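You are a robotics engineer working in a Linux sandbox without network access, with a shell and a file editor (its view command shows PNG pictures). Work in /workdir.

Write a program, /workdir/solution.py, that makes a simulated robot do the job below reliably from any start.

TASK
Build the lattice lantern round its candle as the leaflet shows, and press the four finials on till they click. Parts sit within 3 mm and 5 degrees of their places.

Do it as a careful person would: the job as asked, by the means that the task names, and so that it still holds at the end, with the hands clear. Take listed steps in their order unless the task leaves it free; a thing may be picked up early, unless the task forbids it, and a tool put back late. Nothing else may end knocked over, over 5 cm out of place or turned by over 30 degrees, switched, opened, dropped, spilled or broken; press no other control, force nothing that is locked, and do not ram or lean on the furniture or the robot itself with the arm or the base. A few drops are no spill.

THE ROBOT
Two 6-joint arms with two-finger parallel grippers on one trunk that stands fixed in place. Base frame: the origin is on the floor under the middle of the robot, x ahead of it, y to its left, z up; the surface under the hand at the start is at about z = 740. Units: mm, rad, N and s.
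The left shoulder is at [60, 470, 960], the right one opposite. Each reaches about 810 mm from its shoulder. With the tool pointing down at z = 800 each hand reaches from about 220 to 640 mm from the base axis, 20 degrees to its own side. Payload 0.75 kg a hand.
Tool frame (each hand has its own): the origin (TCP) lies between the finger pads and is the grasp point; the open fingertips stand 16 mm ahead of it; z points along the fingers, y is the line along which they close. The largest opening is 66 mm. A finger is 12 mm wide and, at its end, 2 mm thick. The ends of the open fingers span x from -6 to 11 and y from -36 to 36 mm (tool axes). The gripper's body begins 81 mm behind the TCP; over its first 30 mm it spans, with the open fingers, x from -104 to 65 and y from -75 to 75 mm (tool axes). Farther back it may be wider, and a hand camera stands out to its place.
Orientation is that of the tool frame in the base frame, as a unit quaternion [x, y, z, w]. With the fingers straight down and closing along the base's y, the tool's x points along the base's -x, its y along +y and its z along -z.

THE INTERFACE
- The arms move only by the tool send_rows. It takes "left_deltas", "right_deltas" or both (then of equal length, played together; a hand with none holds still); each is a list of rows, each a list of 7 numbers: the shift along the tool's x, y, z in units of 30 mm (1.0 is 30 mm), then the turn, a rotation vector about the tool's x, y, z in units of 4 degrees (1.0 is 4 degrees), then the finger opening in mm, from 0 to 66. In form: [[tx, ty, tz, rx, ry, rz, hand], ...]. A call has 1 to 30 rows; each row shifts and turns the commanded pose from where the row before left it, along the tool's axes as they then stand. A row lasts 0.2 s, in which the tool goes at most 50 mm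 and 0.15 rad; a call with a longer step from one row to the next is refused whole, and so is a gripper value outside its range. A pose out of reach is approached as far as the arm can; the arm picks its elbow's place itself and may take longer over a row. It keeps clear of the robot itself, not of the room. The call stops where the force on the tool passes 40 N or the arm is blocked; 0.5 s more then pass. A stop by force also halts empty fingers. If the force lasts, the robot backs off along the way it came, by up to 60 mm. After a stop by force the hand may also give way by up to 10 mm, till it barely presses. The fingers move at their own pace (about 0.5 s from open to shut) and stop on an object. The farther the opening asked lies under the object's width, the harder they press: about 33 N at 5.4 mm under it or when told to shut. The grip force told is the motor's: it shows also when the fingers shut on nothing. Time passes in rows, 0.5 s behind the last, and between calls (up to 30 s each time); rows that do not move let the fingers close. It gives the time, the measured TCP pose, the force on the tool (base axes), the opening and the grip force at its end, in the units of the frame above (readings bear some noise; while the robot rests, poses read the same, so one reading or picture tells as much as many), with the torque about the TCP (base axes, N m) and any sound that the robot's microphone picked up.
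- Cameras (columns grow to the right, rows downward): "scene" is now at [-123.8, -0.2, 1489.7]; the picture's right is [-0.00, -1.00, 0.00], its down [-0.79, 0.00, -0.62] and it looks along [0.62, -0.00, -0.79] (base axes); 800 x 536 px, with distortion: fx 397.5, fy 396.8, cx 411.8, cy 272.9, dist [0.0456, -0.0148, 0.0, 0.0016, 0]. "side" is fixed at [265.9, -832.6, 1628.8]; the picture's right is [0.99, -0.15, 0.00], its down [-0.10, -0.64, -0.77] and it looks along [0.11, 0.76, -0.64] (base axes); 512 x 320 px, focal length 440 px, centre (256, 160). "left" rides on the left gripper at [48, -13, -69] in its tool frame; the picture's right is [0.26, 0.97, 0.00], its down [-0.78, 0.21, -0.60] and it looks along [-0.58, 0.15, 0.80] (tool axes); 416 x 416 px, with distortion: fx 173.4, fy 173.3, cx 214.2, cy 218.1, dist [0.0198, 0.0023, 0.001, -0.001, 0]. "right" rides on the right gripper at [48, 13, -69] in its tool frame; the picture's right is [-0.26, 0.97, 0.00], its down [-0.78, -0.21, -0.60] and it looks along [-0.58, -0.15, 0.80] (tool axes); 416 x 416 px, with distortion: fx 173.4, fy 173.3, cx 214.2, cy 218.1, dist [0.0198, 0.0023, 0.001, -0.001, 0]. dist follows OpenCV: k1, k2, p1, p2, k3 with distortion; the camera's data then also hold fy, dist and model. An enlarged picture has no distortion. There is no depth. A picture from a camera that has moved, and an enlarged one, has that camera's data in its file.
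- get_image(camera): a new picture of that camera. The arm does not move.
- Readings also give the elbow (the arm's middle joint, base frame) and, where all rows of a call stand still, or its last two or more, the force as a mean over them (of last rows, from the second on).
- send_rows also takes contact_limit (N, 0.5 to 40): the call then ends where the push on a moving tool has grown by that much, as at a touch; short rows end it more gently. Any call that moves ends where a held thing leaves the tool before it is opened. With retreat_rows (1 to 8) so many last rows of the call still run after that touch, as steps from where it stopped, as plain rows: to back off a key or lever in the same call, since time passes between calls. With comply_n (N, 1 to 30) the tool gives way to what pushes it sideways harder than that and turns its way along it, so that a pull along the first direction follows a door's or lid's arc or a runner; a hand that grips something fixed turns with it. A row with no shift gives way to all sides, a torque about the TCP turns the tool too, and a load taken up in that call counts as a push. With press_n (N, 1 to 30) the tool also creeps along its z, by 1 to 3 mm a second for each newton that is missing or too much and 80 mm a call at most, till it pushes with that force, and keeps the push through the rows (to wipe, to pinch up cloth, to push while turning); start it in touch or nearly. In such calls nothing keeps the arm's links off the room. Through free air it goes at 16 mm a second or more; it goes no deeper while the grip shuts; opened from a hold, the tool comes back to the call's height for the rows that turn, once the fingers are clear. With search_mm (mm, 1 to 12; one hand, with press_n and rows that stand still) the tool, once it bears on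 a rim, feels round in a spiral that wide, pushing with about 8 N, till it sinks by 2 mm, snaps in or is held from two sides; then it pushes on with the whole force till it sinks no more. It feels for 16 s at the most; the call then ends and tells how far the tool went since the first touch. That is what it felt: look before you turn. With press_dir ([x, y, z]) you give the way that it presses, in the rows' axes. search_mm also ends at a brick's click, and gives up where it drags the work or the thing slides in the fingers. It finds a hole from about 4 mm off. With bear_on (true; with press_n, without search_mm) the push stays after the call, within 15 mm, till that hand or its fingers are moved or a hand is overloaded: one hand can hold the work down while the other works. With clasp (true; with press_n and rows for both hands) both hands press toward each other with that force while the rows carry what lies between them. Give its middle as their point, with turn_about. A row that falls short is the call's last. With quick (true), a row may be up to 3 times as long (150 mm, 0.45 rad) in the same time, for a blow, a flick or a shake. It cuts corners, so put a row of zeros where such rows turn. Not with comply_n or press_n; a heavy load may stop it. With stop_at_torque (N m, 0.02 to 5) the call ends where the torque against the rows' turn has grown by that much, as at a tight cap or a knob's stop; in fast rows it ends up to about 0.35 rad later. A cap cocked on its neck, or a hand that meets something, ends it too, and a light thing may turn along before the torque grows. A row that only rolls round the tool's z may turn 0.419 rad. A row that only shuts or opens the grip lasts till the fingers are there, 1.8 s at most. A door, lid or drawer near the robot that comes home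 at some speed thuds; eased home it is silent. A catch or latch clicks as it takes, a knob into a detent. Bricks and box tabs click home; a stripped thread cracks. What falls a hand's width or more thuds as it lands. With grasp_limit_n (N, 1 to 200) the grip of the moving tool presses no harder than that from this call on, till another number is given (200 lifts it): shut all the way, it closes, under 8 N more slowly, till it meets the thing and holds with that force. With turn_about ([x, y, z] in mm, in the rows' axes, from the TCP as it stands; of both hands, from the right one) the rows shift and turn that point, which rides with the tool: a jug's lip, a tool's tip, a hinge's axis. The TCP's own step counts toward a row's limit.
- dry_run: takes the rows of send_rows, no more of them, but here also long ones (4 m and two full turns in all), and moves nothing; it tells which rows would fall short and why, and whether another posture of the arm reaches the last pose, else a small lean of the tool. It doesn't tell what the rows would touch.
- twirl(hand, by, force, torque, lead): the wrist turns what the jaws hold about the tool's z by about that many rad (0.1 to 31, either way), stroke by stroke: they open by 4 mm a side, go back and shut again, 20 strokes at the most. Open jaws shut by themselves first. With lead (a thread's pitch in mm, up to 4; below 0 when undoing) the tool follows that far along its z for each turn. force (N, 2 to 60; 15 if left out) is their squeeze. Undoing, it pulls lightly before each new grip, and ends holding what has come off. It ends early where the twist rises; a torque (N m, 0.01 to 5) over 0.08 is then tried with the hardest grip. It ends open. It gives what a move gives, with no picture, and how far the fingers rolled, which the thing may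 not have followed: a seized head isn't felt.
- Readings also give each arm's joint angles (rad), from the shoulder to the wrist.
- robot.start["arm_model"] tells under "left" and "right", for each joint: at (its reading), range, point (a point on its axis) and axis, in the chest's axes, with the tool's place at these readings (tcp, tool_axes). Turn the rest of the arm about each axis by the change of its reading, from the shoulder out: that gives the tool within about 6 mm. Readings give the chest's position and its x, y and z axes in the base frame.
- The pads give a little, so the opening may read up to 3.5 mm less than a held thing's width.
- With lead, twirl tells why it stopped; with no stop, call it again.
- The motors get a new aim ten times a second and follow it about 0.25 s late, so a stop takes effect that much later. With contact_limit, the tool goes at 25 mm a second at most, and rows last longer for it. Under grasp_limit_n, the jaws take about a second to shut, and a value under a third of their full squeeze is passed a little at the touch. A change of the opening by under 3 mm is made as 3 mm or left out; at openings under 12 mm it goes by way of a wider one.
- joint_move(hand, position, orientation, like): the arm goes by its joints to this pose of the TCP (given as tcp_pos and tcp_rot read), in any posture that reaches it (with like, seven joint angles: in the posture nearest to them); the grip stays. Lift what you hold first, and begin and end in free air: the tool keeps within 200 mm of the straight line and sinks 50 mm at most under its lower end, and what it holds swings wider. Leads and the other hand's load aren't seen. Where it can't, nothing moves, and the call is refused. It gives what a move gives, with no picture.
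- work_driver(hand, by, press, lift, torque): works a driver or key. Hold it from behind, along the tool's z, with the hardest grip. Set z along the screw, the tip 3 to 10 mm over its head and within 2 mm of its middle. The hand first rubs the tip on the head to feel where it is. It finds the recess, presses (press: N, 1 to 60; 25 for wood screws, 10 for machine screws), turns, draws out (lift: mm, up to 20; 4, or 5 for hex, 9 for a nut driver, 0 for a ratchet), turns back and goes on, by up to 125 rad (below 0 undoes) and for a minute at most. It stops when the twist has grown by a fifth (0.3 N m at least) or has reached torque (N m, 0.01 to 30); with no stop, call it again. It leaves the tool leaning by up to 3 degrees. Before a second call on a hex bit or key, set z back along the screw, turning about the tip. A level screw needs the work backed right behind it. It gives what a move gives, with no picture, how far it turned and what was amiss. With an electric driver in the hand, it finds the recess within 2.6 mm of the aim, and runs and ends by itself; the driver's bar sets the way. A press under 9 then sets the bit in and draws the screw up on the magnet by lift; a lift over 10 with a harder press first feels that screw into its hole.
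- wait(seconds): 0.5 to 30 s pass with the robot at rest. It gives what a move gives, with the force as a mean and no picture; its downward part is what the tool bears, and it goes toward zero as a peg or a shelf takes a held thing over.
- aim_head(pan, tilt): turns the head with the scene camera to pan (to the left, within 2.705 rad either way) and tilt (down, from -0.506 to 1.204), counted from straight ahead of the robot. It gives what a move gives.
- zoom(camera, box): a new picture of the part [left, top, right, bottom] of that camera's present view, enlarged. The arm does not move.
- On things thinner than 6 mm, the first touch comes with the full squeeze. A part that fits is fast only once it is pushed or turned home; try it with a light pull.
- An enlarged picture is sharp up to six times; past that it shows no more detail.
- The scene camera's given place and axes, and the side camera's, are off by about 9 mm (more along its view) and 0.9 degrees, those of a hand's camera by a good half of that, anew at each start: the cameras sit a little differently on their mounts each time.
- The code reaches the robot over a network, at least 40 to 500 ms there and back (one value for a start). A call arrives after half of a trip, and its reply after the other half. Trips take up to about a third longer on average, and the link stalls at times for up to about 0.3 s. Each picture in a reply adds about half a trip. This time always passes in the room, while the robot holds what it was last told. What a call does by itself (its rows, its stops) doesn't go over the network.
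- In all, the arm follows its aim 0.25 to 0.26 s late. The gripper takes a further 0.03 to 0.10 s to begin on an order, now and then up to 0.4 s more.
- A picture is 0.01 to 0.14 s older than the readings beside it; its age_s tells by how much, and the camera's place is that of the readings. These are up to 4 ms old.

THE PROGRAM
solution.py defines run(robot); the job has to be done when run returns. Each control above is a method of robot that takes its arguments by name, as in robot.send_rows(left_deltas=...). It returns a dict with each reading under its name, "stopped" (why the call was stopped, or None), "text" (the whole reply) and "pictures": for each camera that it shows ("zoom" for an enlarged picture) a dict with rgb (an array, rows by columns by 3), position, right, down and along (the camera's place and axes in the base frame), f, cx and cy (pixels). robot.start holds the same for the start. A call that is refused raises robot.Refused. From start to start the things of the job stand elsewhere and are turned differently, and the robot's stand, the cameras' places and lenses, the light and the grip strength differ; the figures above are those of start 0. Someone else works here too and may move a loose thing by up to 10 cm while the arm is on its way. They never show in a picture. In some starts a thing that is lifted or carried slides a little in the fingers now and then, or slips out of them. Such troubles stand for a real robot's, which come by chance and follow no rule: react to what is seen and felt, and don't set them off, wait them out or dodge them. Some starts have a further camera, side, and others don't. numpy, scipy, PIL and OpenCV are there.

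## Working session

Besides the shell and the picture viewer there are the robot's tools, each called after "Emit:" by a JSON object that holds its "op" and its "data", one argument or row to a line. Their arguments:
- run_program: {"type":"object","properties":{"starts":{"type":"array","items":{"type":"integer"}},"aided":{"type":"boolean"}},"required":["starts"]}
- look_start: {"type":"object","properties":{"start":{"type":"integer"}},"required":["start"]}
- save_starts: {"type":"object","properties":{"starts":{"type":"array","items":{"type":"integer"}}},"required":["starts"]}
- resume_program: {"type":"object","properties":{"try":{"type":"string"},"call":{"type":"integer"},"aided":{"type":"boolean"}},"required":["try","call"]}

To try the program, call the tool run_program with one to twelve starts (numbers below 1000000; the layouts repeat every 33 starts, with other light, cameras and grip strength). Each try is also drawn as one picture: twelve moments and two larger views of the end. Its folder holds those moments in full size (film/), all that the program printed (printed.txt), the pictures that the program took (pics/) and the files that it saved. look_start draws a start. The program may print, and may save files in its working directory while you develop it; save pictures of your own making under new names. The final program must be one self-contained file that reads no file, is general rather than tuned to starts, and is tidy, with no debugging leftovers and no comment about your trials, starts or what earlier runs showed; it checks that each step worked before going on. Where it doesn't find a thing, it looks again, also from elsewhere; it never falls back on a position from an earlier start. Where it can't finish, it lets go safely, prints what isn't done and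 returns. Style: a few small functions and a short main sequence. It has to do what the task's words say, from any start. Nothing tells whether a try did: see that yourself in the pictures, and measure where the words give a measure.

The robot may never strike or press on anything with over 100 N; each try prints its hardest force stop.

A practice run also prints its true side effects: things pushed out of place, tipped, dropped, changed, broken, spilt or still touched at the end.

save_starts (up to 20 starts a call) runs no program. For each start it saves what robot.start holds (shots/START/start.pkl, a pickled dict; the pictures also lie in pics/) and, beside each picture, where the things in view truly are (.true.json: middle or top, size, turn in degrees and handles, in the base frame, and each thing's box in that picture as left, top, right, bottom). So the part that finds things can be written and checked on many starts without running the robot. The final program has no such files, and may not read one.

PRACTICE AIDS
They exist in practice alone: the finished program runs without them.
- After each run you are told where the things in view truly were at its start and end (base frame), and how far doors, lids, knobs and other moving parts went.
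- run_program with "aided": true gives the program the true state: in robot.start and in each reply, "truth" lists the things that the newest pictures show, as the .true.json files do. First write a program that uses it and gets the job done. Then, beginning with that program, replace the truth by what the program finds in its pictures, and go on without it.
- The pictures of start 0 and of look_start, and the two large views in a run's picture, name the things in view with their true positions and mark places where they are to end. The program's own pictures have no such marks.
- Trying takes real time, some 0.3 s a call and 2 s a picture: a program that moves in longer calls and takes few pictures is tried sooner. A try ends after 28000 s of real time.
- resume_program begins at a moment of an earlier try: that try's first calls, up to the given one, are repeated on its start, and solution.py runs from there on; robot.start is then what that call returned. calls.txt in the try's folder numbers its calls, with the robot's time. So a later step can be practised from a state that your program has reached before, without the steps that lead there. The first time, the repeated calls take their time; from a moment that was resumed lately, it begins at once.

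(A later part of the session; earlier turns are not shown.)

```bash
cd /workdir; cat src/50_arm.py src/60_room.py
```

```text
# ---------------------------------------------------------------- an arm

UPPER_ARM, FOREARM, HAND = np.array([59.55, 0, 300]), 300.0, 199.8
LOWEST = np.array([-2.0, -1.7, 0.52, -2.6, 0.15, -2.95])  # the joint ranges in which the arm moves well
HIGHEST = np.array([2.0, 1.17, 2.9, 2.6, 2.1, 2.95])
LEVERS = np.array([550, 550, 400, 250, 300, 100])  # about how far a joint moves a held part, per rad
PLAY = np.array([5, 13, 6.5, 3, 2, 5]) * 1e-3  # about how far friction leaves a joint behind its aim
SCATTER = np.array([1, 2, 4, 2.3, 4, 2.3]) * 1e-3  # how closely a joint comes to rest there


def hand_spheres(opening, sign):
    """Spheres (x, y, z, radius) that cover the hand, in its own frame."""
    spheres = []
    for z, side in itertools.product((15, 12, 8, 3, -4, -12, -21, -31, -41, -50), (-1, 1)):
        radius = min(1 + 0.165 * (16 - z), 8.5)
        half = min(5 + 0.33 * (16 - z), 22) - radius
        spheres += [(1 + x, side * (opening / 2 + 0.085 * (16 - z) + radius), z, radius) for x in (-half, 0, half)]
    spheres += [(x, y, -68, 14) for x in (-9, 9) for y in range(-56, 57, 14)]
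    spheres += [(x, y, z, 20) for x in (-8, 8) for y in (-18, 18) for z in (-92, -115)]
    spheres += [(x, y, -104, 21) for x in (-45, -68, -86) for y in (-7, 7)]
    spheres += [(49, 13 * sign, -68, 14), (30, 13 * sign, -68, 8)]
    return np.array(spheres + [(0, 0, z, 34) for z in (-145, -170, -200)])


class Arm:
    """Kinematics with what has been learnt of this arm's errors, and moves that allow for its friction."""

    def __init__(self, robot, side):
        self.robot, self.side, self.sign = robot, side, -1 if side == "left" else 1
        self.shoulder = np.array([60.0, -470.0 * self.sign, 960.0])
        self.errors = np.zeros(15)  # of the joints' zeros, the shoulder's place and the camera's mount
        self.read(robot.start)
        self.lens = View(robot.start["pictures"][side])
        self.mount = inv(self.nominal(self.q)) @ self.lens.pose
        self.opening = min(self.width, 66.0)
        self.play = PLAY.copy()
        self.lose_aim()

    def links(self, q):
        q = np.moveaxis(q * [self.sign, 1, 1, self.sign, 1, self.sign], -1, 0)
        elbow = pose(self.shoulder) @ turn("z", q[0]) @ turn("y", q[1]) @ pose(UPPER_ARM) @ turn("y", q[2])
        wrist = elbow @ shift(z=FOREARM) @ turn("z", q[3]) @ turn("y", q[4]) @ turn("z", q[5])
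        return elbow, wrist @ shift(z=HAND)

    def nominal(self, q):
        return self.links(q)[1]

    def tool(self, q=None, errors=None):
        errors = self.errors if errors is None else errors
        return pose(errors[6:9]) @ self.nominal((self.q if q is None else q) + errors[:6])

    def camera(self, q=None, errors=None):
        return self.tool(q, errors) @ self.mount @ from_twist((self.errors if errors is None else errors)[9:])

    def joints_for(self, tool):
        """The joint readings that give a tool pose, or an array of them; a stretched elbow if out of reach."""
        wrist = tool[..., :3, 3] - HAND * tool[..., :3, 2] - self.shoulder - self.errors[6:9]
        x, y, z = np.moveaxis(wrist, -1, 0)
        length, crook = np.linalg.norm(UPPER_ARM), np.arctan2(UPPER_ARM[0], UPPER_ARM[2])
        bend = np.arccos(np.clip((x * x + y * y + z * z - length ** 2 - FOREARM ** 2) / (2 * length * FOREARM), -1, 1))
        waist = np.arctan2(y, x)
        lift = np.arctan2(np.hypot(x, y), z) - np.arctan2(FOREARM * np.sin(bend), length + FOREARM * np.cos(bend))
        m = turn("y", -lift - bend) @ turn("z", -waist) @ tool
        q = np.stack([waist, lift - crook, bend + crook, np.arctan2(m[..., 1, 2], m[..., 0, 2]),
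                      np.arccos(np.clip(m[..., 2, 2], -1, 1)), np.arctan2(m[..., 2, 1], -m[..., 2, 0])], -1)
        return q * [self.sign, 1, 1, self.sign, 1, self.sign] - self.errors[:6]

    def read(self, reply):
        """Takes in a reply; the coarse joint readings are refined by the tool's."""
        q = np.delete(np.array(reply[self.side + "_joint angles"], float), 2)
        told = pose(reply[self.side + "_tcp_pos"], Rotation.from_quat(reply[self.side + "_tcp_rot"]).as_matrix())
        back, noise = inv(self.nominal(q)), np.array([0.1] * 3 + [1e-3] * 3)
        rates = np.array([to_twist(back @ m) for m in self.nominal(q + 1e-5 * np.eye(6))]).T / 1e-5 / noise[:, None]
        self.q = q + np.linalg.solve(rates.T @ rates + np.eye(6) / 6e-4 ** 2,
                                     rates.T @ (to_twist(back @ told) / noise))
        self.width, self.reply = reply[self.side + "_grip_width"], reply

    def send(self, aims, **options):
        """One row for each aim. Tells whether all of them ran."""
        poses = self.nominal(np.vstack([self.aim, *aims]))
        units = np.array([30.0] * 3 + [4 * DEG] * 3)
        rows = [[*map(float, to_twist(step) / units), float(self.opening)] for step in inv(poses[:-1]) @ poses[1:]]
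        for first in range(0, len(rows), 30):
            self.read(self.robot.send_rows(**{self.side + "_deltas": rows[first:first + 30]}, **options))
            if self.reply["stopped"]:
                trace("STOPPED", self.reply["stopped"])
                self.lose_aim()
                return False
        self.aim = np.array(aims[-1])
        return True

    def lose_aim(self):
        self.aim = self.q.copy()
        self.doubt = np.array([np.diag([8e-3, 0.2 * play]) ** 2 for play in PLAY])

    def follow(self, path, speed=30.0, free=True):
        """Runs smoothly from where the arm is through these joint poses, at up to so many mm a row.

        Each joint is led by its play. In free air, what the joints did improves the estimate of it."""
        path = np.vstack([self.q, path])
        steps = np.array([apart(a, b) for a, b in zip(self.nominal(path[:-1]), self.nominal(path[1:]))])
        length = np.r_[0, np.cumsum(np.maximum(steps[:, 0] / speed, steps[:, 1] / min(0.11, speed / 200)) + 1e-9)]
        calls = int(length[-1] / 17) + 1
        rows = int(length[-1] * 1.57 / calls) + 4 if calls == 1 else 30
        eased = (np.arange(calls)[:, None] + np.sin(np.arange(1, rows + 1) / rows * QUARTER) ** 2).ravel() / calls
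        wanted = np.array([np.interp(eased * length[-1], length, q) for q in path.T]).T
        travel = np.ptp(path, axis=0)
        ways = np.sign(np.diff(np.vstack([path[0], wanted]), axis=0)) * np.minimum(travel / SCATTER, 1)
        leads = itertools.accumulate(ways * self.play, lambda a, b: 0.4 * a + 0.6 * b, initial=self.aim - self.q)
        if not self.send(wanted + list(leads)[1:]):
            return False
        if free:
            self.learn_play(ways[-1], travel)
        return True

    def learn_play(self, way, travel):
        """A Kalman filter on each moved joint's aim and play."""
        for j in np.flatnonzero((abs(way) == 1) | (PLAY < 1.7 * SCATTER)):
            self.doubt[j] += np.diag([0.02 * travel[j] + 4e-4, 0.01 * PLAY[j]]) ** 2
            surprise, effect = self.q[j] - self.aim[j] + way[j] * self.play[j], np.array([1, -way[j]])
            gain = self.doubt[j] @ effect / (effect @ self.doubt[j] @ effect + SCATTER[j] ** 2)
            self.doubt[j] -= np.outer(gain, effect @ self.doubt[j])
            self.aim[j] += gain[0] * surprise
            self.play[j] = np.clip(self.play[j] + gain[1] * surprise, 0.3 * PLAY[j], 2.5 * PLAY[j])

    def line(self, tool, speed=15.0, free=True):
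        """Moves the tool straight to a pose."""
        start = self.tool()
        twist = to_twist(inv(start) @ tool)
        count = int(np.linalg.norm(twist[:3]) / 5 + np.linalg.norm(twist[3:]) / 0.05) + 1
        path = self.joints_for(np.array([start @ from_twist(twist * (k + 1) / count) for k in range(count)]))
        if path[:, 2].min() < 0.35 or abs(np.diff(np.vstack([self.q, path]), axis=0)).max() > 0.5:
            raise Trouble("a pose is out of reach")
        return self.follow(path, speed, free)

    def settle(self, tool, tip=(0, 0, 0), within=(0.8, 0.8, 1.5)):
        """Corrects the pose until a point that rides with the tool is where it should be."""
        for _ in range(6):
            miss = apply(self.tool(), tip) - apply(tool, tip)
            trace("   settle", miss)
            if (abs(miss) < within).all():
                return
            self.line(tool, 5.0)

    def grip(self, opening, **options):
        self.opening = float(np.clip(opening, 0, 66))
        self.send([self.aim] * 3, **options)

    def view(self, points=None, margin=8):
        """The hand camera's picture of these points, or of all that it sees."""
        self.lens.pose, size = self.camera(), np.array(self.lens.image.shape[1::-1])
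        pixels = np.clip([[0, 0], size] if points is None else self.lens.project(points), 8, size - 8)
        half = np.clip(np.ptp(pixels, axis=0).max() / 2 + margin, size[0] / 12, size[0] / 2)
        middle = np.clip((pixels.min(0) + pixels.max(0)) / 2, half, size - half)
        box = [int(v) for v in (*(middle - half), *(middle + half))]
        view = View(self.robot.zoom(camera=self.side, box=box)["pictures"]["zoom"])
        view.pose = self.lens.pose
        return view

    def fingers(self):
        return hand_shape(self.width), self.tool()

    def spheres(self, q, opening):
        """Centres and radii of spheres that cover hand and forearm, for an array of joint poses."""
        elbow, tool = (pose(self.errors[6:9]) @ link for link in self.links(q + self.errors[:6]))
        hand = hand_spheres(opening, self.sign)
        forearm = apply(elbow, [(0, 0, z) for z in range(60, 280, 40)])
        return np.concatenate([apply(tool, hand[:, :3]), forearm], -2), np.r_[hand[:, 3], [38] * 6]


# ---------------------------------------------------------------- moving about without touching

def obstacles(bench, *left_out):
    """The things, with the table, the robot's deck, the leaflet behind and what stands on the next table."""
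    back = max(corners_of(bench.placed())[:, 0].max() + 18, corners_of([(PANE_RACK, bench.all(PANE_RACK)[0].pose)])[:, 0].max() + 55)
    room = (Shape().block(2000, TABLE - 100, TABLE).block((200, 700), TABLE, 845)
            .block((600, 300), TABLE, TABLE + 45, (600, bench.high[1] + 335)))
    leaflet = Shape().block((100, 900), 0, 300, (100, 0))
    return [*bench.placed(*left_out), (room, np.eye(4)), (leaflet, shift(back, 0, TABLE) @ turn("y", 15 * DEG))]


def clearance(centres, radii, placed):
    """For each set of spheres, its distance from the nearest thing, up to 30 mm."""
    gaps = np.full(centres.shape[:-1], 30.0)
    for shape, where in placed:
        corners = corners_of([(shape, where)])
        near = ((centres > corners.min(0) - 68) & (centres < corners.max(0) + 68)).all(-1)
        gaps[near] = np.minimum(gaps[near], shape.distance(apply(inv(where), centres[near]))
                                - np.broadcast_to(radii, gaps.shape)[near])
    return gaps.min(-1)


def slack(q):
    """How far joint poses are inside the ranges."""
    return np.minimum(q - LOWEST, HIGHEST - q).min(-1)


def route(arm, goal, placed, load=None):
    """Joint poses from the arm's to the goal that keep it and its load, (shape, pose in the hand), clear."""
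    def gaps_along(path):
        centres, radii = arm.spheres(path, max(arm.width, 1))
        gaps = clearance(centres, radii, placed)
        if load:
            points = np.vstack([load[0].points[::3], *load[0].hulls])
            gaps = np.minimum(gaps, clearance(apply(arm.tool(path) @ load[1], points), 0, placed))
        return gaps

    ends = np.array([arm.q, goal])
    allowed = np.minimum(gaps_along(ends), 20) - 1
    options = [np.array([[0, -a, c, 0, -c / 2, 0], [0, -b, c, 0, -c / 2, 0]]) for a, b, c in itertools.product(
        (0, 0.1, 0.2, 0.35, 0.5), (0, 0.1, 0.2, 0.35, 0.5), (0, 0.25, 0.5))]
    best = (-np.inf, None)
    for raised in sorted(options, key=lambda option: abs(option).sum()):
        vias = np.vstack([arm.q, np.maximum(ends + raised, np.minimum(LOWEST, ends)), goal])
        path = np.vstack([np.linspace(a, b, int((abs(b - a) * LEVERS).max() / 10) + 2)[1:]
                          for a, b in zip(vias, vias[1:])])
        from_ends = (abs(path[:, None] - ends) * LEVERS).max(2)
        spare = (gaps_along(path) - np.minimum((allowed + 0.2 * from_ends).min(1), 19)).min()
        if spare > best[0]:
            best = (spare, path)
        if spare >= 0:
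            break
    if best[0] < -6:
        raise Trouble("there is no clear way")
    return best[1]


def travel(arm, tool, placed, load=None):
    if not arm.follow(route(arm, arm.joints_for(tool), placed, load), 25 if load else 35):
        raise Trouble("the arm was stopped on its way")


def parked(arm):
    return shift(240, -540 * arm.sign, 1080) @ turn("y", np.pi)


def park(arm, bench):
    travel(arm, parked(arm), obstacles(bench))


def clear_the_view(arm):
    """Folds the arm aside before anything is known about the table: up first, then round."""
    goal = arm.joints_for(parked(arm))
    above = np.r_[arm.q[0], goal[1:]]
    arm.follow(np.vstack([np.linspace(arm.q, above, 20), np.linspace(above, goal, 20)]))


# ---------------------------------------------------------------- learning an arm's errors

PRIOR = np.r_[[0.035] * 6, 15, 15, 6, 3, 3, 3, [0.5 * DEG] * 3]


def camera_rates(arm, q):
    back = inv(arm.camera(q))
    return np.array([to_twist(back @ arm.camera(q, arm.errors + step)) for step in np.diag(PRIOR) * 1e-3]).T * 1e3


def lookouts(arm, bench, targets, distance, count=500):
    """Joint poses in which the hand camera sees one of the targets, well clear of everything."""
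    rng = np.random.default_rng(1)
    tools = (turn("z", rng.uniform(-np.pi, np.pi, count)) @ turn("y", np.pi - rng.uniform(0, 1.0, count))
             @ turn("z", rng.uniform(-np.pi, np.pi, count)))
    tools[:, :3, 3] = np.array(targets)[rng.integers(len(targets), size=count)] - apply(tools, [(-25, 0, distance)])[:, 0]
    q = arm.joints_for(tools)
    q = q[(slack(q) > 0.05) & (abs(q[:, 3]) < 1.5)]
    return q[clearance(*arm.spheres(q, 66), obstacles(bench)) > 29]


def fit_errors(arm, looks, expected):
    """Fits the arm's errors to (joints, camera pose, weight) looks; gives their information and each misfit."""
    for _ in range(3):
        known, pull, misfits = np.eye(15), (expected - arm.errors) / PRIOR, []
        for q, seen, weight in looks:
            rate, miss = camera_rates(arm, q), to_twist(inv(arm.camera(q)) @ seen)
            known += rate.T @ weight @ rate
            pull += rate.T @ weight @ miss
            misfits.append(miss @ weight @ miss)
        arm.errors = arm.errors + PRIOR * np.linalg.solve(known, pull)
    return known, misfits


def calibrate(arm, bench):
    """Looks at the racks and the base from several sides, and fits the arm's errors to what it saw."""
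    marks = bench.placed("loose")
    targets = [middle_of([mark]) for mark in marks if mark[0] in (BASE, POST_RACK, PANE_RACK)]
    options = list(lookouts(arm, bench, targets, 210, 1200))[:120]
    rates = [camera_rates(arm, q) for q in options]
    floor, expected = np.diag(spread(0.4, 0.4, 0.4, 0.12, 0.12, 0.12) ** 2), arm.errors
    known, looks = np.eye(15), []
    for _ in range(20):
        gains = [np.linalg.slogdet(known + r.T @ inv(floor) @ r)[1] - abs(q - arm.q).sum() / 2
                 for q, r in zip(options, rates)]
        goal, _ = options.pop(np.argmax(gains)), rates.pop(np.argmax(gains))
        travel(arm, arm.tool(goal), obstacles(bench))
        view, rate = arm.view(), camera_rates(arm, arm.q)
        sigma = np.sqrt(np.diag(rate @ inv(known) @ rate.T + 4 * floor))
        cover = [arm.fingers(), *bench.placed("fixed", "racked", "built")]
        move, quality, information = max((match([view], marks, view.pose, sigma * scale, cover) for scale in (1, 2)),
                                         key=lambda fit: fit[1])
        trace("calib", arm.q, quality, to_twist(inv(view.pose) @ move @ view.pose) / spread(1, 1, 1, 1, 1, 1))
        if quality > 0.53:
            looks.append((arm.q, inv(move) @ view.pose, inv(inv(information + np.diag(sigma ** -2)) + floor)))
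            known, misfits = fit_errors(arm, looks, expected)
            while len(looks) > 3 and max(misfits) > 40:
                trace("   outlier", np.array(misfits))
                del looks[np.argmax(misfits)]
                known, misfits = fit_errors(arm, looks, expected)
        if len(looks) == 7:
            trace("errors", arm.errors / PRIOR, np.array(misfits))
            return
    raise Trouble(f"the {arm.side} hand's camera could not be matched to the table")
```

```bash
cd /workdir; cat src/65_plan.py src/70_handle.py src/98_debug.py dev/x4.py dev/x7.py dev/build.sh
```

```text
# ---------------------------------------------------------------- choosing hand, grip and place

def pinches(spots, yaws, tilts, beyond=5.0):
    """Tool poses in a part's frame whose fingertips reach so far beyond a spot on it."""
    return np.array([yaw @ pose(spot) @ turn("y", np.pi - tilt * DEG) @ shift(z=beyond - 16)
                     for yaw in yaws for spot in spots for tilt in tilts])


class Handling:
    """How a part is held: the turns that leave it the same, its grips, its width between the fingers,
    their room to either side, and how deep it goes into its place."""

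    def __init__(self, twins, grips, width, room, depth, best_tilt=10):
        self.twins, self.grips, self.width, self.opening, self.depth = twins, grips, width, width + 2 * room, depth
        self.costs = ((np.arccos(-grips[:, 2, 2]) / DEG - best_tilt) / 45) ** 2


HANDLING = {
    BASE: Handling(SQUARE, np.vstack([pinches([(0, 0, 22.7 + 5 * np.sin(tilt * DEG))], ROUND[:6], [tilt], 0)
                                      for tilt in range(0, 61, 10)]), 58, 4, 0),
    SOCKET: Handling(ROUND, pinches([(0, 0, 15)], ROUND[:1], range(0, 61, 10)), 48, 8, 6),
    CANDLE: Handling(ROUND, pinches([(0, 0, 37)], ROUND[:1], range(0, 71, 10)), 37, 9, 19),
    POST: Handling(SQUARE[:1], pinches([(0, 0, 112)], SQUARE, range(0, 61, 5)), 20, 7, 15),
    PANE: Handling(SQUARE[::2], pinches([(x, 0, 124) for x in (-24, -12, 0, 12, 24)], SQUARE[:1], range(0, 71, 7)),
                   5, 7, 130),
    CROWN: Handling(SQUARE, pinches([(x, y, 8) for x in (-15, 0, 15) for y in (-53, 53)], SQUARE[:1],
                                    range(0, 51, 10), 4.0), 34, 8, 25),
    GRILLE: Handling(SQUARE, pinches([(0, 0, 28)], ROUND[:6], range(0, 61, 10)), 20, 8, 6),
    FINIAL: Handling(ROUND, np.vstack([pinches([(0, 0, 10)], ROUND[:1], range(20, 141, 10), 3.0),
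                                       pinches([(0, 0, 10)], ROUND[:1], range(80, 141, 15), 3.0) @ SQUARE[2],
                                       pinches([(0, 0, 12.5)], ROUND[:1], [90], 4.0) @ SQUARE[1::2]]), 18, 7, 11, 50)}
STAND_OFF = 40.0
LIFT = 42.0
REGRASP = 2.0  # the cost of putting a part down and taking it anew


def grip_costs(arms, shape, where, rise, *groups):
    """For each arm, twin and grip on a part at this pose: what it costs to get there, to back off and
    to rise from there, and then what each group of obstacles adds."""
    how = HANDLING[shape]
    tools = where @ how.twins[:, None] @ how.grips
    tools = np.array([tools, tools @ shift(z=-15), tools @ shift(z=-STAND_OFF),
                      shift(z=min(rise, 20)) @ tools, shift(z=rise) @ tools])
    costs = np.zeros((1 + len(groups), len(arms), *tools.shape[1:3]))
    for k, arm in enumerate(arms):
        q = arm.joints_for(tools)
        spare = slack(q).min(0)
        able = (spare > 0) & (np.ptp(q, axis=0).max(-1) < 1.0)
        costs[0, k] = np.where(able, 12 * np.maximum(0.45 - spare, 0) ** 2 + how.costs / 2, np.inf)
        if groups and able.any():
            spheres = arm.spheres(q[:, able], how.opening)
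            for cost, placed in zip(costs[1:, k], groups):
                gap = clearance(*spheres, placed).min(0)
                cost[able] = np.where(gap > 1, (np.maximum(9 - gap, 0) / 7) ** 2, np.inf)
    return costs


class Move:
    """The cheapest way to take a thing and to put it at a goal with one grip."""

    def __init__(self, arms, thing, goal, taking, putting):
        how, costs = HANDLING[thing.shape], taking.min(1) + putting.min(1)
        a, g = np.unravel_index(costs.argmin(), costs.shape)
        first, last = how.twins[taking[a, :, g].argmin()], how.twins[putting[a, :, g].argmin()]
        self.arm, self.thing, self.cost = arms[a], thing, costs[a, g]
        self.grip, self.goal = first @ how.grips[g], goal @ last @ inv(first)


def spare_places(bench, shape, keep_free):
    """Where a part can be put down: in its rack, or on the bare table near the robot."""
    if shape in RACKS:
        rack, slots = RACKS[shape]
        return [bench.all(rack)[0].pose @ slot @ twist for slot in slots for twist in SQUARE[:4 if shape is POST else 1]]
    radius = np.linalg.norm(corners_of([(shape, np.eye(4))])[:, :2], axis=1).max()
    cells = GRID[::5, ::5].reshape(-1, 3) + [0, 0, TABLE + 8]
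    cells = cells[((cells[:, :2] > bench.low + radius + 20) & (cells[:, :2] < bench.high - radius - 20)).all(1)]
    gaps = np.min([other.distance(apply(inv(where), cells)) for other, where in [*bench.placed(), *keep_free]], 0)
    reach = np.hypot(cells[:, 0] - 60, abs(cells[:, 1]) - 470)
    merit = np.where((gaps > radius + 15) & bench.shows(cells),
                     np.minimum(gaps - radius, 55) - abs(reach - 420) / 6, -np.inf)
    places = []
    while merit.max() > -np.inf and len(places) < 5:
        places.append(shift(*cells[merit.argmax(), :2]))
        merit[np.linalg.norm(cells - cells[merit.argmax()], axis=1) < 70] = -np.inf
    return [place @ rest for place in places for rest in PUT_DOWN[shape]]


def next_move(bench, arms, parts, seats, keep_free=()):
    """The first move of the cheapest order in which like parts get to their seats, directly or by way of
    a spare place. With something to keep free, it is the move to a spare place."""
    shape, places = parts[0].shape, [part.pose for part in parts] + seats
    starts, ends = frozenset(range(len(parts))), frozenset(range(len(parts), len(places)))
    groups = [obstacles(bench, *parts)] + [[(shape, place)] for place in places]
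    places += spare_places(bench, shape, keep_free)

    @functools.lru_cache(None)
    def costs_at(k):
        return grip_costs(arms, shape, places[k], HANDLING[shape].depth + 12 if k in ends else LIFT, *groups)

    @functools.lru_cache(None)
    def among(k, others):
        taken = any(np.linalg.norm((places[k] - places[i])[:3, 3]) < 15 for i in others)
        return costs_at(k)[[0, 1] + [2 + i for i in others]].sum(0) + (np.inf if taken else 0)

    @functools.lru_cache(None)
    def leg(i, j, others):
        return (among(i, others).min(1) + among(j, others).min(1)).min()

    @functools.lru_cache(None)
    def cheapest(filled):
        orders = []
        for i, j in itertools.product(filled & starts, ends - filled):
            others = filled - {i}
            ways = [(np.inf if keep_free else leg(i, j, others), j)]
            if ways[0][0] > REGRASP + 1:
                ways += [(leg(i, k, others) + min(leg(k, j, others), 20 if keep_free else np.inf) + REGRASP, k)
                         for k in range(len(groups) - 1, len(places))]
            cost, first = min(ways)
            orders.append((min(cost, 50 + len(filled & starts)) + cheapest(others | {j})[0], i, first))
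        return min(orders, default=(0,))

    total, i, j = cheapest(starts)
    move = Move(arms, parts[i], places[j], among(i, starts - {i}), among(j, starts - {i}))
    trace("plan", shape.name, total, i, j - len(parts), move.cost, move.arm.side, np.arccos(-move.grip[2, 2]) / DEG)
    if move.cost == np.inf:
        raise Trouble(f"no hand can move the {shape.name}")
    return move


def slide_path(start, goal):
    angle, way = heading(goal @ inv(start)), goal[:3, 3] - start[:3, 3]
    return [pose(start[:3, 3] + share * way) @ turn("z", share * angle) @ pose(axes=start[:3, :3])
            for share in np.linspace(0, 1, 12)]


def gap_to_base(path, thing):
    points = apply(inv(np.array(path)), apply(thing.pose, thing.shape.points))
    return BASE.distance(points * [1, 1, 0] + [0, 0, 9]).min()


def in_the_way(bench, path):
    """The loose things that the base would touch on this path, or that no hand could get at beside the lantern."""
    return [thing for thing in bench.all("loose") if gap_to_base(path, thing) < 8
            or gap_to_base(path[-1:], thing) < {FINIAL: 50, GRILLE: 25}.get(thing.shape, 12)]


def choose_site(bench, arms):
    """The move that brings the base to where posts and panes are best put in, between the racks."""
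    start, racks = bench.base.pose, bench.all(POST_RACK, PANE_RACK)
    middle = np.mean([rack.pose[1, 3] for rack in racks]) + 20
    takings = {shape: [grip_costs(arms, shape, thing.pose, LIFT)[0] for thing in bench.all(shape)] for shape in RACKS}
    others = obstacles(bench, bench.base, "loose")
    taking, options = grip_costs(arms, BASE, start, 5, others).sum(0), []
    for x, y, angle in itertools.product((95, 115, 135), range(-40, 41, 20), np.arange(-30, 46, 15) * DEG):
        angle = (angle - heading(start) + QUARTER / 2) % QUARTER - QUARTER / 2
        site = pose((bench.low[0] + x, middle + y, start[2, 3]), turn("z", angle)[:3, :3] @ start[:3, :3])
        path = slide_path(start, site)
        if any(gap_to_base(path, rack) < 2 or gap_to_base([site], rack) < 8 for rack in racks):
            continue
        total = 0.7 * len(in_the_way(bench, path))
        for shape in RACKS:
            puttings = [grip_costs(arms, shape, site @ seat, HANDLING[shape].depth + 12)[0] for seat in SEATS[shape]]
            costs = np.array([[min((a.min(1) + b.min(1)).min(), a.min() + b.min() + 2 * REGRASP, 50)
                               for b in puttings] for a in takings[shape]])
            total += costs[linear_sum_assignment(costs)].sum()
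        options.append((total, site))
    for total, site in sorted(options, key=lambda option: option[0]):
        both = taking + grip_costs(arms, BASE, site, 5, others).sum(0)
        if both.min() < np.inf:
            trace("site", total, site[:2, 3], heading(site) / DEG % 90, both.min())
            return Move(arms, bench.base, site, both, both)
    raise Trouble("the base cannot be brought within reach")


# ---------------------------------------------------------------- taking and putting

def sight(bench, arm, thing):
    """The pose of a thing as this arm reckons it, from its hand's camera."""
    body, known = [(thing.shape, thing.pose)], [arm.fingers(), *bench.placed(thing)]
    view = arm.view(corners_of(body), 15)
    move, quality, _ = match([view], body, pose(middle_of(body)), spread(3, 3, 1.2, 1, 1, 4), known)
    trace("sight", thing.shape.name, quality, to_twist(inv(pose(middle_of(body))) @ move @ pose(middle_of(body))) / spread(1, 1, 1, 1, 1, 1))
    snap("sight", view, moved(move, body), known)
    if quality < 0.45:
        raise Trouble(f"the {thing.shape.name} is not where it was")
    return move @ thing.pose


def grasp(bench, move):
    """Closes the hand on a thing; gives the thing's pose in the hand."""
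    arm, thing, how = move.arm, move.thing, HANDLING[move.thing.shape]
    arm.grip(how.opening)
    travel(arm, thing.pose @ move.grip @ shift(z=-STAND_OFF), obstacles(bench))
    where = sight(bench, arm, thing)
    arm.line(where @ move.grip @ shift(z=-14))
    arm.line(where @ move.grip, 5)
    arm.settle(where @ move.grip)
    hold = inv(arm.tool()) @ where
    arm.grip(0)
    trace("grasp", arm.width, to_twist(hold @ move.grip) / spread(1, 1, 1, 1, 1, 1))
    if not how.width - 4.5 < arm.width < how.opening - 2:
        raise Trouble(f"the fingers did not close on the {thing.shape.name}")
    return shift(y=-(hold @ move.grip)[1, 3]) @ hold


def look_in_hand(arm, view, shape, hold, sigma, cover):
    """The pose in the hand at which the view shows a held part."""
    tool = arm.tool()
    move, quality, _ = match([view], [(shape, tool @ hold)], tool @ shift(z=11), sigma, [arm.fingers(), *cover])
    trace("   in hand", quality, to_twist(inv(tool @ shift(z=11)) @ move @ tool @ shift(z=11)) / spread(1, 1, 1, 1, 1, 1))
    return inv(tool) @ move @ tool @ hold, quality


def take(bench, move):
    arm, thing = move.arm, move.thing
    hold = grasp(bench, move)
    thing.state = "held"
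    arm.line(shift(z=LIFT) @ arm.tool(), 6, free=False)
    view = arm.view(corners_of([(thing.shape, arm.tool() @ hold)]))
    hold, quality = look_in_hand(arm, view, thing.shape, hold, spread(1.5, 1, 1.5, 2, 4, 2), bench.placed())
    snap("held", view, [(thing.shape, arm.tool() @ hold)], [arm.fingers()])
    return hold


def gauge(bench, move, hold, offset):
    """Looks at the held part over its goal. Gives its pose in the hand, and the offset from the
    bench's frame to this arm's reckoning."""
    arm, shape = move.arm, move.thing.shape
    lantern, held = moved(offset, bench.placed("fixed", "racked", "loose")), (shape, arm.tool() @ hold)
    others = moved(offset, bench.placed("built"))
    view = arm.view(corners_of([held, (shape, offset @ move.goal)]), 40)
    step, quality, _ = match([view], lantern, offset @ move.goal, spread(1.5, 1.5, 1, 0.4, 0.4, 0.6), [arm.fingers(), held, *others])
    trace("   lantern", quality, to_twist(inv(pose((offset @ move.goal)[:3, 3])) @ step @ pose((offset @ move.goal)[:3, 3])) / spread(1, 1, 1, 1, 1, 1))
    hold, quality = look_in_hand(arm, view, shape, hold, spread(0.7, 0.5, 0.7, 1, 1.5, 1), moved(step, lantern))
    snap("gauge", view, [(shape, arm.tool() @ hold), *moved(step, lantern)], [arm.fingers()])
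    return hold, step @ offset


def put(bench, move, hold):
    arm, thing, how = move.arm, move.thing, HANDLING[move.thing.shape]
    offset = np.eye(4)

    def over(height):
        return shift(z=height) @ offset @ move.goal @ inv(hold)

    def miss():
        now, goal = arm.tool() @ hold, offset @ move.goal
        return np.r_[now[:3, 3] - goal[:3, 3], to_twist(now @ inv(goal))[3:] / DEG]

    travel(arm, over(how.depth + 14), obstacles(bench), (thing.shape, hold))
    hold, offset = gauge(bench, move, hold, offset)
    if thing.shape is POST:
        return peck_test(bench, move, hold, offset)
    for attempt in range(6):
        arm.line(over(how.depth + 3), 5)
        hold, offset = gauge(bench, move, hold, offset)
        arm.settle(over(how.depth + 3), hold[:3, 3], (0.6, 0.6, 2))
        trace("over", miss())
        inside = max(how.depth - 6, -2)
        arm.line(over(inside), 3, free=False)
        trace("in", inside, miss(), arm.reply[arm.side + "_force"])
        if miss()[2] < how.depth - 2.2:
            break
    else:
        raise Trouble(f"the {thing.shape.name} does not go in")
    if inside > -2:
        arm.line(over(-2), 6, free=False)
    trace("down", miss(), arm.reply[arm.side + "_force"], arm.reply["text"][-200:] if thing.shape is FINIAL else "")
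    if thing.shape is FINIAL:
        arm.send([arm.aim] * 10, press_n=20, press_dir=[float(v) for v in -arm.tool()[2, :3]])
        trace("pressed", miss(), arm.reply["text"])
        arm.lose_aim()
    arm.grip(how.opening)
    thing.pose = move.goal
    arm.line(arm.tool() @ shift(z=-STAND_OFF), 10, free=False)


def slide_base(bench, move):
    arm, base = move.arm, bench.base
    hold = grasp(bench, move)
    start = arm.tool() @ hold
    arm.follow(arm.joints_for(shift(z=3) @ np.array(slide_path(start, move.goal)) @ inv(hold)), 10, free=False)
    arm.line(shift(z=-0.5) @ move.goal @ inv(hold), 3, free=False)
    base.pose = arm.tool() @ hold
    trace("base at", base.pose[:3, 3], arm.width)
    arm.grip(66)
    arm.line(arm.tool() @ shift(z=-STAND_OFF), 10, free=False)


SNAPS = [0]


def trace(*values):
    with np.printoptions(precision=2, suppress=True, linewidth=200):
        print(*[round(float(v), 2) if isinstance(v, (float, np.floating)) else v for v in values])


def snap(name, view, placed, cover=()):
    SNAPS[0] += 1
    im = np.uint8(view.image)[..., ::-1].copy()
    scale = max(1, 800 // max(im.shape))
    im = cv2.resize(im, None, fx=scale, fy=scale, interpolation=cv2.INTER_CUBIC)
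    for i, (shape, where) in enumerate(placed):
        for u in (view.project(view.edges(shape, where, [*placed[:i], *placed[i + 1:], *cover])[0]) + .5) * scale - .5:
            cv2.circle(im, (int(round(u[0] * 8)), int(round(u[1] * 8))), 9, (0, 255, 0) if i == 0 else (255, 255, 0), -1, cv2.LINE_AA, 3)
    cv2.imwrite(f"s{SNAPS[0]:03d}_{name}.jpg", im)
    print(f"      [s{SNAPS[0]:03d}]")


def run(robot):
    try:
        work(robot)
    except (SystemExit, Trouble) as e:
        print("END", e)


def work(robot):
    arms = [Arm(robot, side) for side in ("left", "right")]
    for arm in arms:
        clear_the_view(arm)
    bench = Bench(robot)
    bench.find_fixtures()
    bench.survey()
    for arm in arms:
        arm.errors[6:9] = arms[0].errors[6:9]
        calibrate(arm, bench)
        park(arm, bench)
    move = choose_site(bench, arms)
    trace("in the way", [t.shape.name for t in in_the_way(bench, slide_path(bench.base.pose, move.goal))])
    slide_base(bench, move)
    park(move.arm, bench)
    bench.base.pose, _ = bench.measure(bench.base, spread(3, 3, 0.3, 0.1, 0.1, 3))
    for shape in SEATS:
        while bench.free_seats(shape):
            bench.survey()
            move = next_move(bench, arms, [t for t in bench.all(shape) if t.state != "built"], bench.free_seats(shape))
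            seat = any(apart(move.goal, s)[0] < 1 for s in bench.free_seats(shape))
            put(bench, move, take(bench, move))
            move.thing.state = "built" if seat else "loose"
            park(move.arm, bench)
            move.thing.pose, _ = bench.measure(move.thing, spread(1, 1, 1, 1, 1, 1))


def peck_test(bench, move, hold, offset):
    import pickle
    arm, how, rng, log = move.arm, HANDLING[POST], np.random.default_rng(0), []
    def over(h, d=(0, 0)): return shift(z=h) @ offset @ move.goal @ shift(*d) @ inv(hold)
    def miss():
        m = inv(offset @ move.goal) @ arm.tool() @ hold
        return np.r_[apply(m, (0, 0, -15)), to_twist(m)[3:] / DEG]
    tip = apply(arm.tool() @ hold, corners_of([(Shape().block(10, -15, 5), np.eye(4))]))
    snap("tip", bench.view(tip), []); snap("tip", arm.view(tip), [])
    for k in range(48):
        arm.line(over(24), 5)
        if k % 4 == 0 or k >= 40: hold, offset = gauge(bench, move, hold, offset)
        d = rng.uniform(-1, 1, 2) * (0 if k < 14 else 1.8 if k < 40 else 2.5)
        arm.line(over(18.5, d), 3); a = miss(); arm.settle(over(18.5, d), apply(hold, (0, 0, -15)), (0.7, 0.7, 2)); b = miss()
        if k < 40:
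            arm.line(over(9, d), 2, free=False)
        else:
            arm.send([arm.aim] * 3, press_n=6, search_mm=4, press_dir=[float(v) for v in -arm.tool()[2, :3]])
            print("SEARCH", arm.reply["t"], arm.reply["stopped"], arm.reply["text"].split("head pan")[-1][-300:], arm.reply["text"][:150]); arm.lose_aim()
        c = miss(); log.append((k, d, a, b, c)); trace("peck", k, d, a[:3], b[:3], c, arm.reply[arm.side + "_force"])
        arm.line(over(20, d), 4, free=False)
    pickle.dump(log, open("log.pkl", "wb"))
    raise SystemExit
#!/bin/bash
# build.sh [extra files]: solution.py from the sources
cd /workdir; cat src/[0-9]*.py "$@" > solution.py; python -m py_compile solution.py; wc -l solution.py
```

View /workdir/start0/pics/000_scene.png

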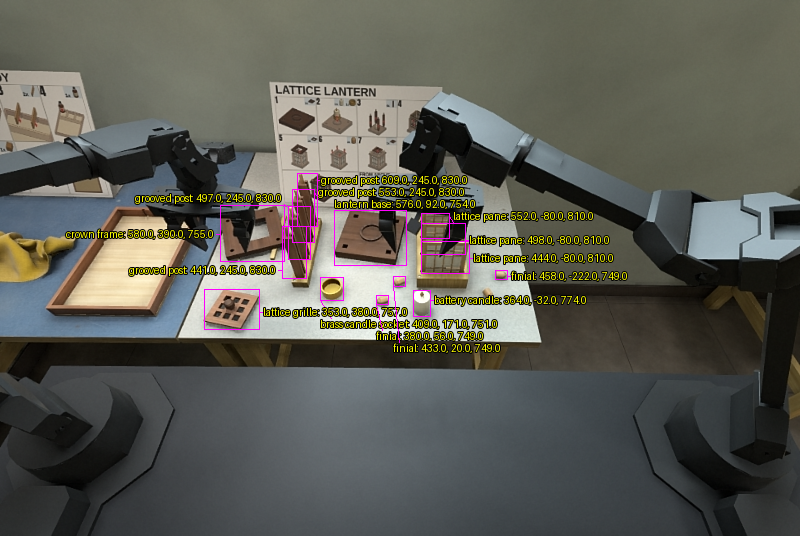

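```bash
cd /workdir; head -30 runs/019*/calls.txt; tail -3 runs/019*/calls.txt; ls -la --time-style=full-iso runs/019* | head -20; ls runs/019*/ | tail -20; cat dev/fake.py; cat dev/t12.py
```

```text
1 6.6 s send_rows
2 13.2 s send_rows
3 19.8 s send_rows
4 26.4 s send_rows
5 27.6 s aim_head
6 27.7 s get_image
7 27.9 s zoom
8 28.2 s zoom
9 28.7 s zoom
10 29.5 s zoom
11 30.0 s zoom
12 30.5 s zoom
13 31.1 s zoom
14 31.7 s zoom
15 32.0 s zoom
16 32.6 s zoom
17 33.3 s zoom
18 34.0 s zoom
19 34.7 s zoom
20 40.8 s send_rows
21 40.9 s zoom
22 48.2 s send_rows
23 54.8 s send_rows
24 54.9 s zoom
25 62.1 s send_rows
26 68.7 s send_rows
27 68.8 s zoom
28 76.1 s send_rows
29 82.7 s send_rows
30 82.8 s zoom
485 1111.8 s send_rows
486 1131.4 s send_rows
487 1134.8 s send_rows
total 3040
drwxr-xr-x  4 agent agent    4096 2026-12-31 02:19:56.530927803 +0000 .
drwxr-xr-x 31 agent agent    4096 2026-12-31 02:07:17.454895786 +0000 ..
-rw-r--r--  1 agent agent   10277 1970-01-01 00:00:00.000000000 +0000 calls.txt
drwxr-xr-x  2 agent agent    4096 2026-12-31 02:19:56.378927796 +0000 film
-rw-r--r--  1 agent agent 1207628 1970-01-01 00:00:00.000000000 +0000 film.png
-rw-r--r--  1 agent agent   13802 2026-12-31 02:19:36.300898511 +0000 log.pkl
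drwxr-xr-x  2 agent agent    4096 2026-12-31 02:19:10.971034594 +0000 pics
-rw-r--r--  1 agent agent   19582 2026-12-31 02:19:36.300898511 +0000 printed.txt
-rw-r--r--  1 agent agent   43305 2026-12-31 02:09:13.900224876 +0000 s001_sight.jpg
-rw-r--r--  1 agent agent   93072 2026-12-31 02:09:40.071557825 +0000 s002_measure.jpg
-rw-r--r--  1 agent agent   35716 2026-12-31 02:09:46.872981680 +0000 s003_sight.jpg
-rw-r--r--  1 agent agent   35843 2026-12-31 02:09:53.069901192 +0000 s004_held.jpg
-rw-r--r--  1 agent agent   37647 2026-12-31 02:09:56.134321414 +0000 s005_gauge.jpg
-rw-r--r--  1 agent agent   38848 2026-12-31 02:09:57.660606796 +0000 s006_gauge.jpg
-rw-r--r--  1 agent agent   37928 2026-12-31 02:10:03.382472329 +0000 s007_gauge.jpg
-rw-r--r--  1 agent agent   38162 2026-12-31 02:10:08.197602013 +0000 s008_gauge.jpg
-rw-r--r--  1 agent agent   85337 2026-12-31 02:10:19.751598327 +0000 s009_measure.jpg
-rw-r--r--  1 agent agent   31023 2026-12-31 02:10:26.573531896 +0000 s010_sight.jpg
-rw-r--r--  1 agent agent   34326 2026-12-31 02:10:33.042547823 +0000 s011_held.jpg
s019_tip.jpg
s020_gauge.jpg
s021_gauge.jpg
s022_gauge.jpg
s023_gauge.jpg
s024_gauge.jpg
s025_gauge.jpg
s026_gauge.jpg
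s027_gauge.jpg
s028_gauge.jpg
s029_gauge.jpg
s030_gauge.jpg
s031_gauge.jpg
s032_gauge.jpg
s033_gauge.jpg
s034_gauge.jpg
s035_gauge.jpg
s036_gauge.jpg
s037_gauge.jpg
solution.py
from lib import *
class Fake:
    def __init__(s,start):
        d=f'/workdir/runs/009_start{start}/pics/';s.vs=[load(f) for f in sorted(glob.glob(d+'*zoom.png'))]
        f=sorted(glob.glob(d+'*scene.json'))[-1];s.cam=json.load(open(f));s.cam['rgb']=np.array(Image.open(f[:-4]+'png').convert('RGB'));s.n=0
    def aim_head(s,**k): pass
    def get_image(s,camera): return {'pictures':{'scene':s.cam}}
    def zoom(s,camera,box):
        s.n+=1;k=800/(box[2]-box[0]);f=s.cam['f']*k;c=(np.array([s.cam['cx'],s.cam['cy']])-box[:2])*k
        out=np.zeros((538,800,3),np.uint8)
        for i,v in enumerate([View(s.cam)]+s.vs):
            a=f/v.focal;A=np.array([[a,0,c[0]-a*v.centre[0]],[0,a,c[1]-a*v.centre[1]]]);src=s.cam['rgb'] if i==0 else v.rgb
            if a<0.7: src=cv2.GaussianBlur(src,(0,0),.4/a)
            cv2.warpAffine(src,A,(800,538),out,cv2.INTER_LINEAR,cv2.BORDER_TRANSPARENT)
        return {'pictures':{'zoom':{**s.cam,'rgb':out,'f':f,'cx':c[0],'cy':c[1]}}}
from lib import *
import lib
class R: start=pickle.load(open('../shots/12/start.pkl','rb'))
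arms=[Arm(R,'left'),Arm(R,'right')]
def all_truth(s):
    things={}
    for cam in ('scene','side','left','right'):
        f=f'/workdir/shots/{s}/pics/000_{cam}.true.json'
        if os.path.exists(f):
            for t in json.load(open(f))['things']: things[(t['name'],tuple(t['centre']))]=t
    return list(things.values())
def true_bench(s):
    T=all_truth(s);b=Bench.__new__(Bench);b.things=[];b.wide=View(R.start['pictures']['scene'])
    x0,y0=sorted([t['centre'] for t in T if t['name']=='grooved post'])[0][:2]
    for part,at in((POST,shift(x0,y0,740)),(PANE,shift(x0+3,y0-325,740))):
        b.things+=[Thing(RACKS[part][0],at,'fixed')]+[Thing(part,at@m,'racked') for m in RACKS[part][1]]
    for t in T:
        sh={'lantern base':BASE,'brass candle socket':SOCKET,'battery candle':CANDLE,'crown frame':CROWN,'lattice grille':GRILLE,'finial':FINIAL}.get(t['name'])
        if sh is None: continue
        m=shift(*t['centre'][:2],740)@turn('z',t['yaw']*DEG)
        if sh is CROWN: m=m@shift(z=8)
        if sh is FINIAL: m=m@lying(9,25)
        b.things.append(Thing(sh,m,'built' if sh is BASE else 'loose'))
    b.base=b.all(BASE)[0];b.low=np.array([x0-145,y0-560]);b.high=np.array([x0+300,y0+260])
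    return b
def tilt(m): return round(np.arccos(-m[2,2])/DEG)
if __name__=='__main__':
  lib.trace=lambda *a:None
  for s in map(int,sys.argv[1:]):
    b=true_bench(s);t0=time.time();out=[]
    try:
        mv=choose_site(b,arms);path=slide_path(b.base.pose,mv.goal)
        out.append(f'site {mv.goal[0,3]-b.low[0]:.0f},{mv.goal[1,3]-b.all(POST_RACK)[0].pose[1,3]:.0f},{(heading(mv.goal)/DEG+35)%90-35:.0f} {mv.arm.side[0]}{tilt(mv.grip)} c{mv.cost:.1f}')
        for th in in_the_way(b,path):
            o='clear '
            d=next_move(b,arms,[th],[mv.goal@SEATS[th.shape][0]],[(BASE,p) for p in path]+[(Shape().block(110,0,22),path[-1])]);th.pose=d.goal;out.append('x'+th.shape.name[:3])
        b.base.pose=mv.goal
        for sh in SEATS:
            o=sh.name[:3]+':'
            for k in range(12):
                if not [t for t in b.all(sh) if t.state!='built']: break
                m=next_move(b,arms,[t for t in b.all(sh) if t.state!='built'],b.free_seats(sh));seat=any(apart(m.goal,x)[0]<1 for x in b.free_seats(sh))
                m.thing.pose=m.goal
                if seat: m.thing.state='built'
                o+=f" {'' if seat else '*'}{m.arm.side[0]}{tilt(m.grip)}{'e' if abs(m.grip[2,1])>.9 else 'f' if m.grip[2,0]>.1 else ''}"+(f'({m.cost:.0f})' if m.cost>2.5 else '')
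            if sh in(POST,PANE,FINIAL) or '(' in o or '*' in o: out.append(o)
    except Trouble as e:
        out.append('FAIL '+o)
        for th in [t for t in b.all(sh) if t.state!='built']:
            ob=obstacles(b,th);c=grip_costs(arms,sh,th.pose,LIFT,*[[x] for x in ob])
            out.append(f'\n  at {th.pose[:2,3]} ik {c[0].min():.1f} all {c.sum(0).min():.1f} '+' '.join(f'{x[0].name or k}:{(c[0]+ci).min():.1f}' for k,(x,ci) in enumerate(zip(ob,c[1:])) if (c[0]+ci).min()>c[0].min()+.2))
            out.append('kinds '+str(np.flatnonzero(np.isfinite(c.sum(0).min((0,1))))))
        out.append('seats '+str([grip_costs(arms,sh,x,23,obstacles(b)).sum(0).min().round(1) for x in b.free_seats(sh)])+str([p[:2,3] for p in spare_places(b,sh,[])[::9]]))
    print(s,' | '.join(out),f'{time.time()-t0:.0f}s',flush=True)
```

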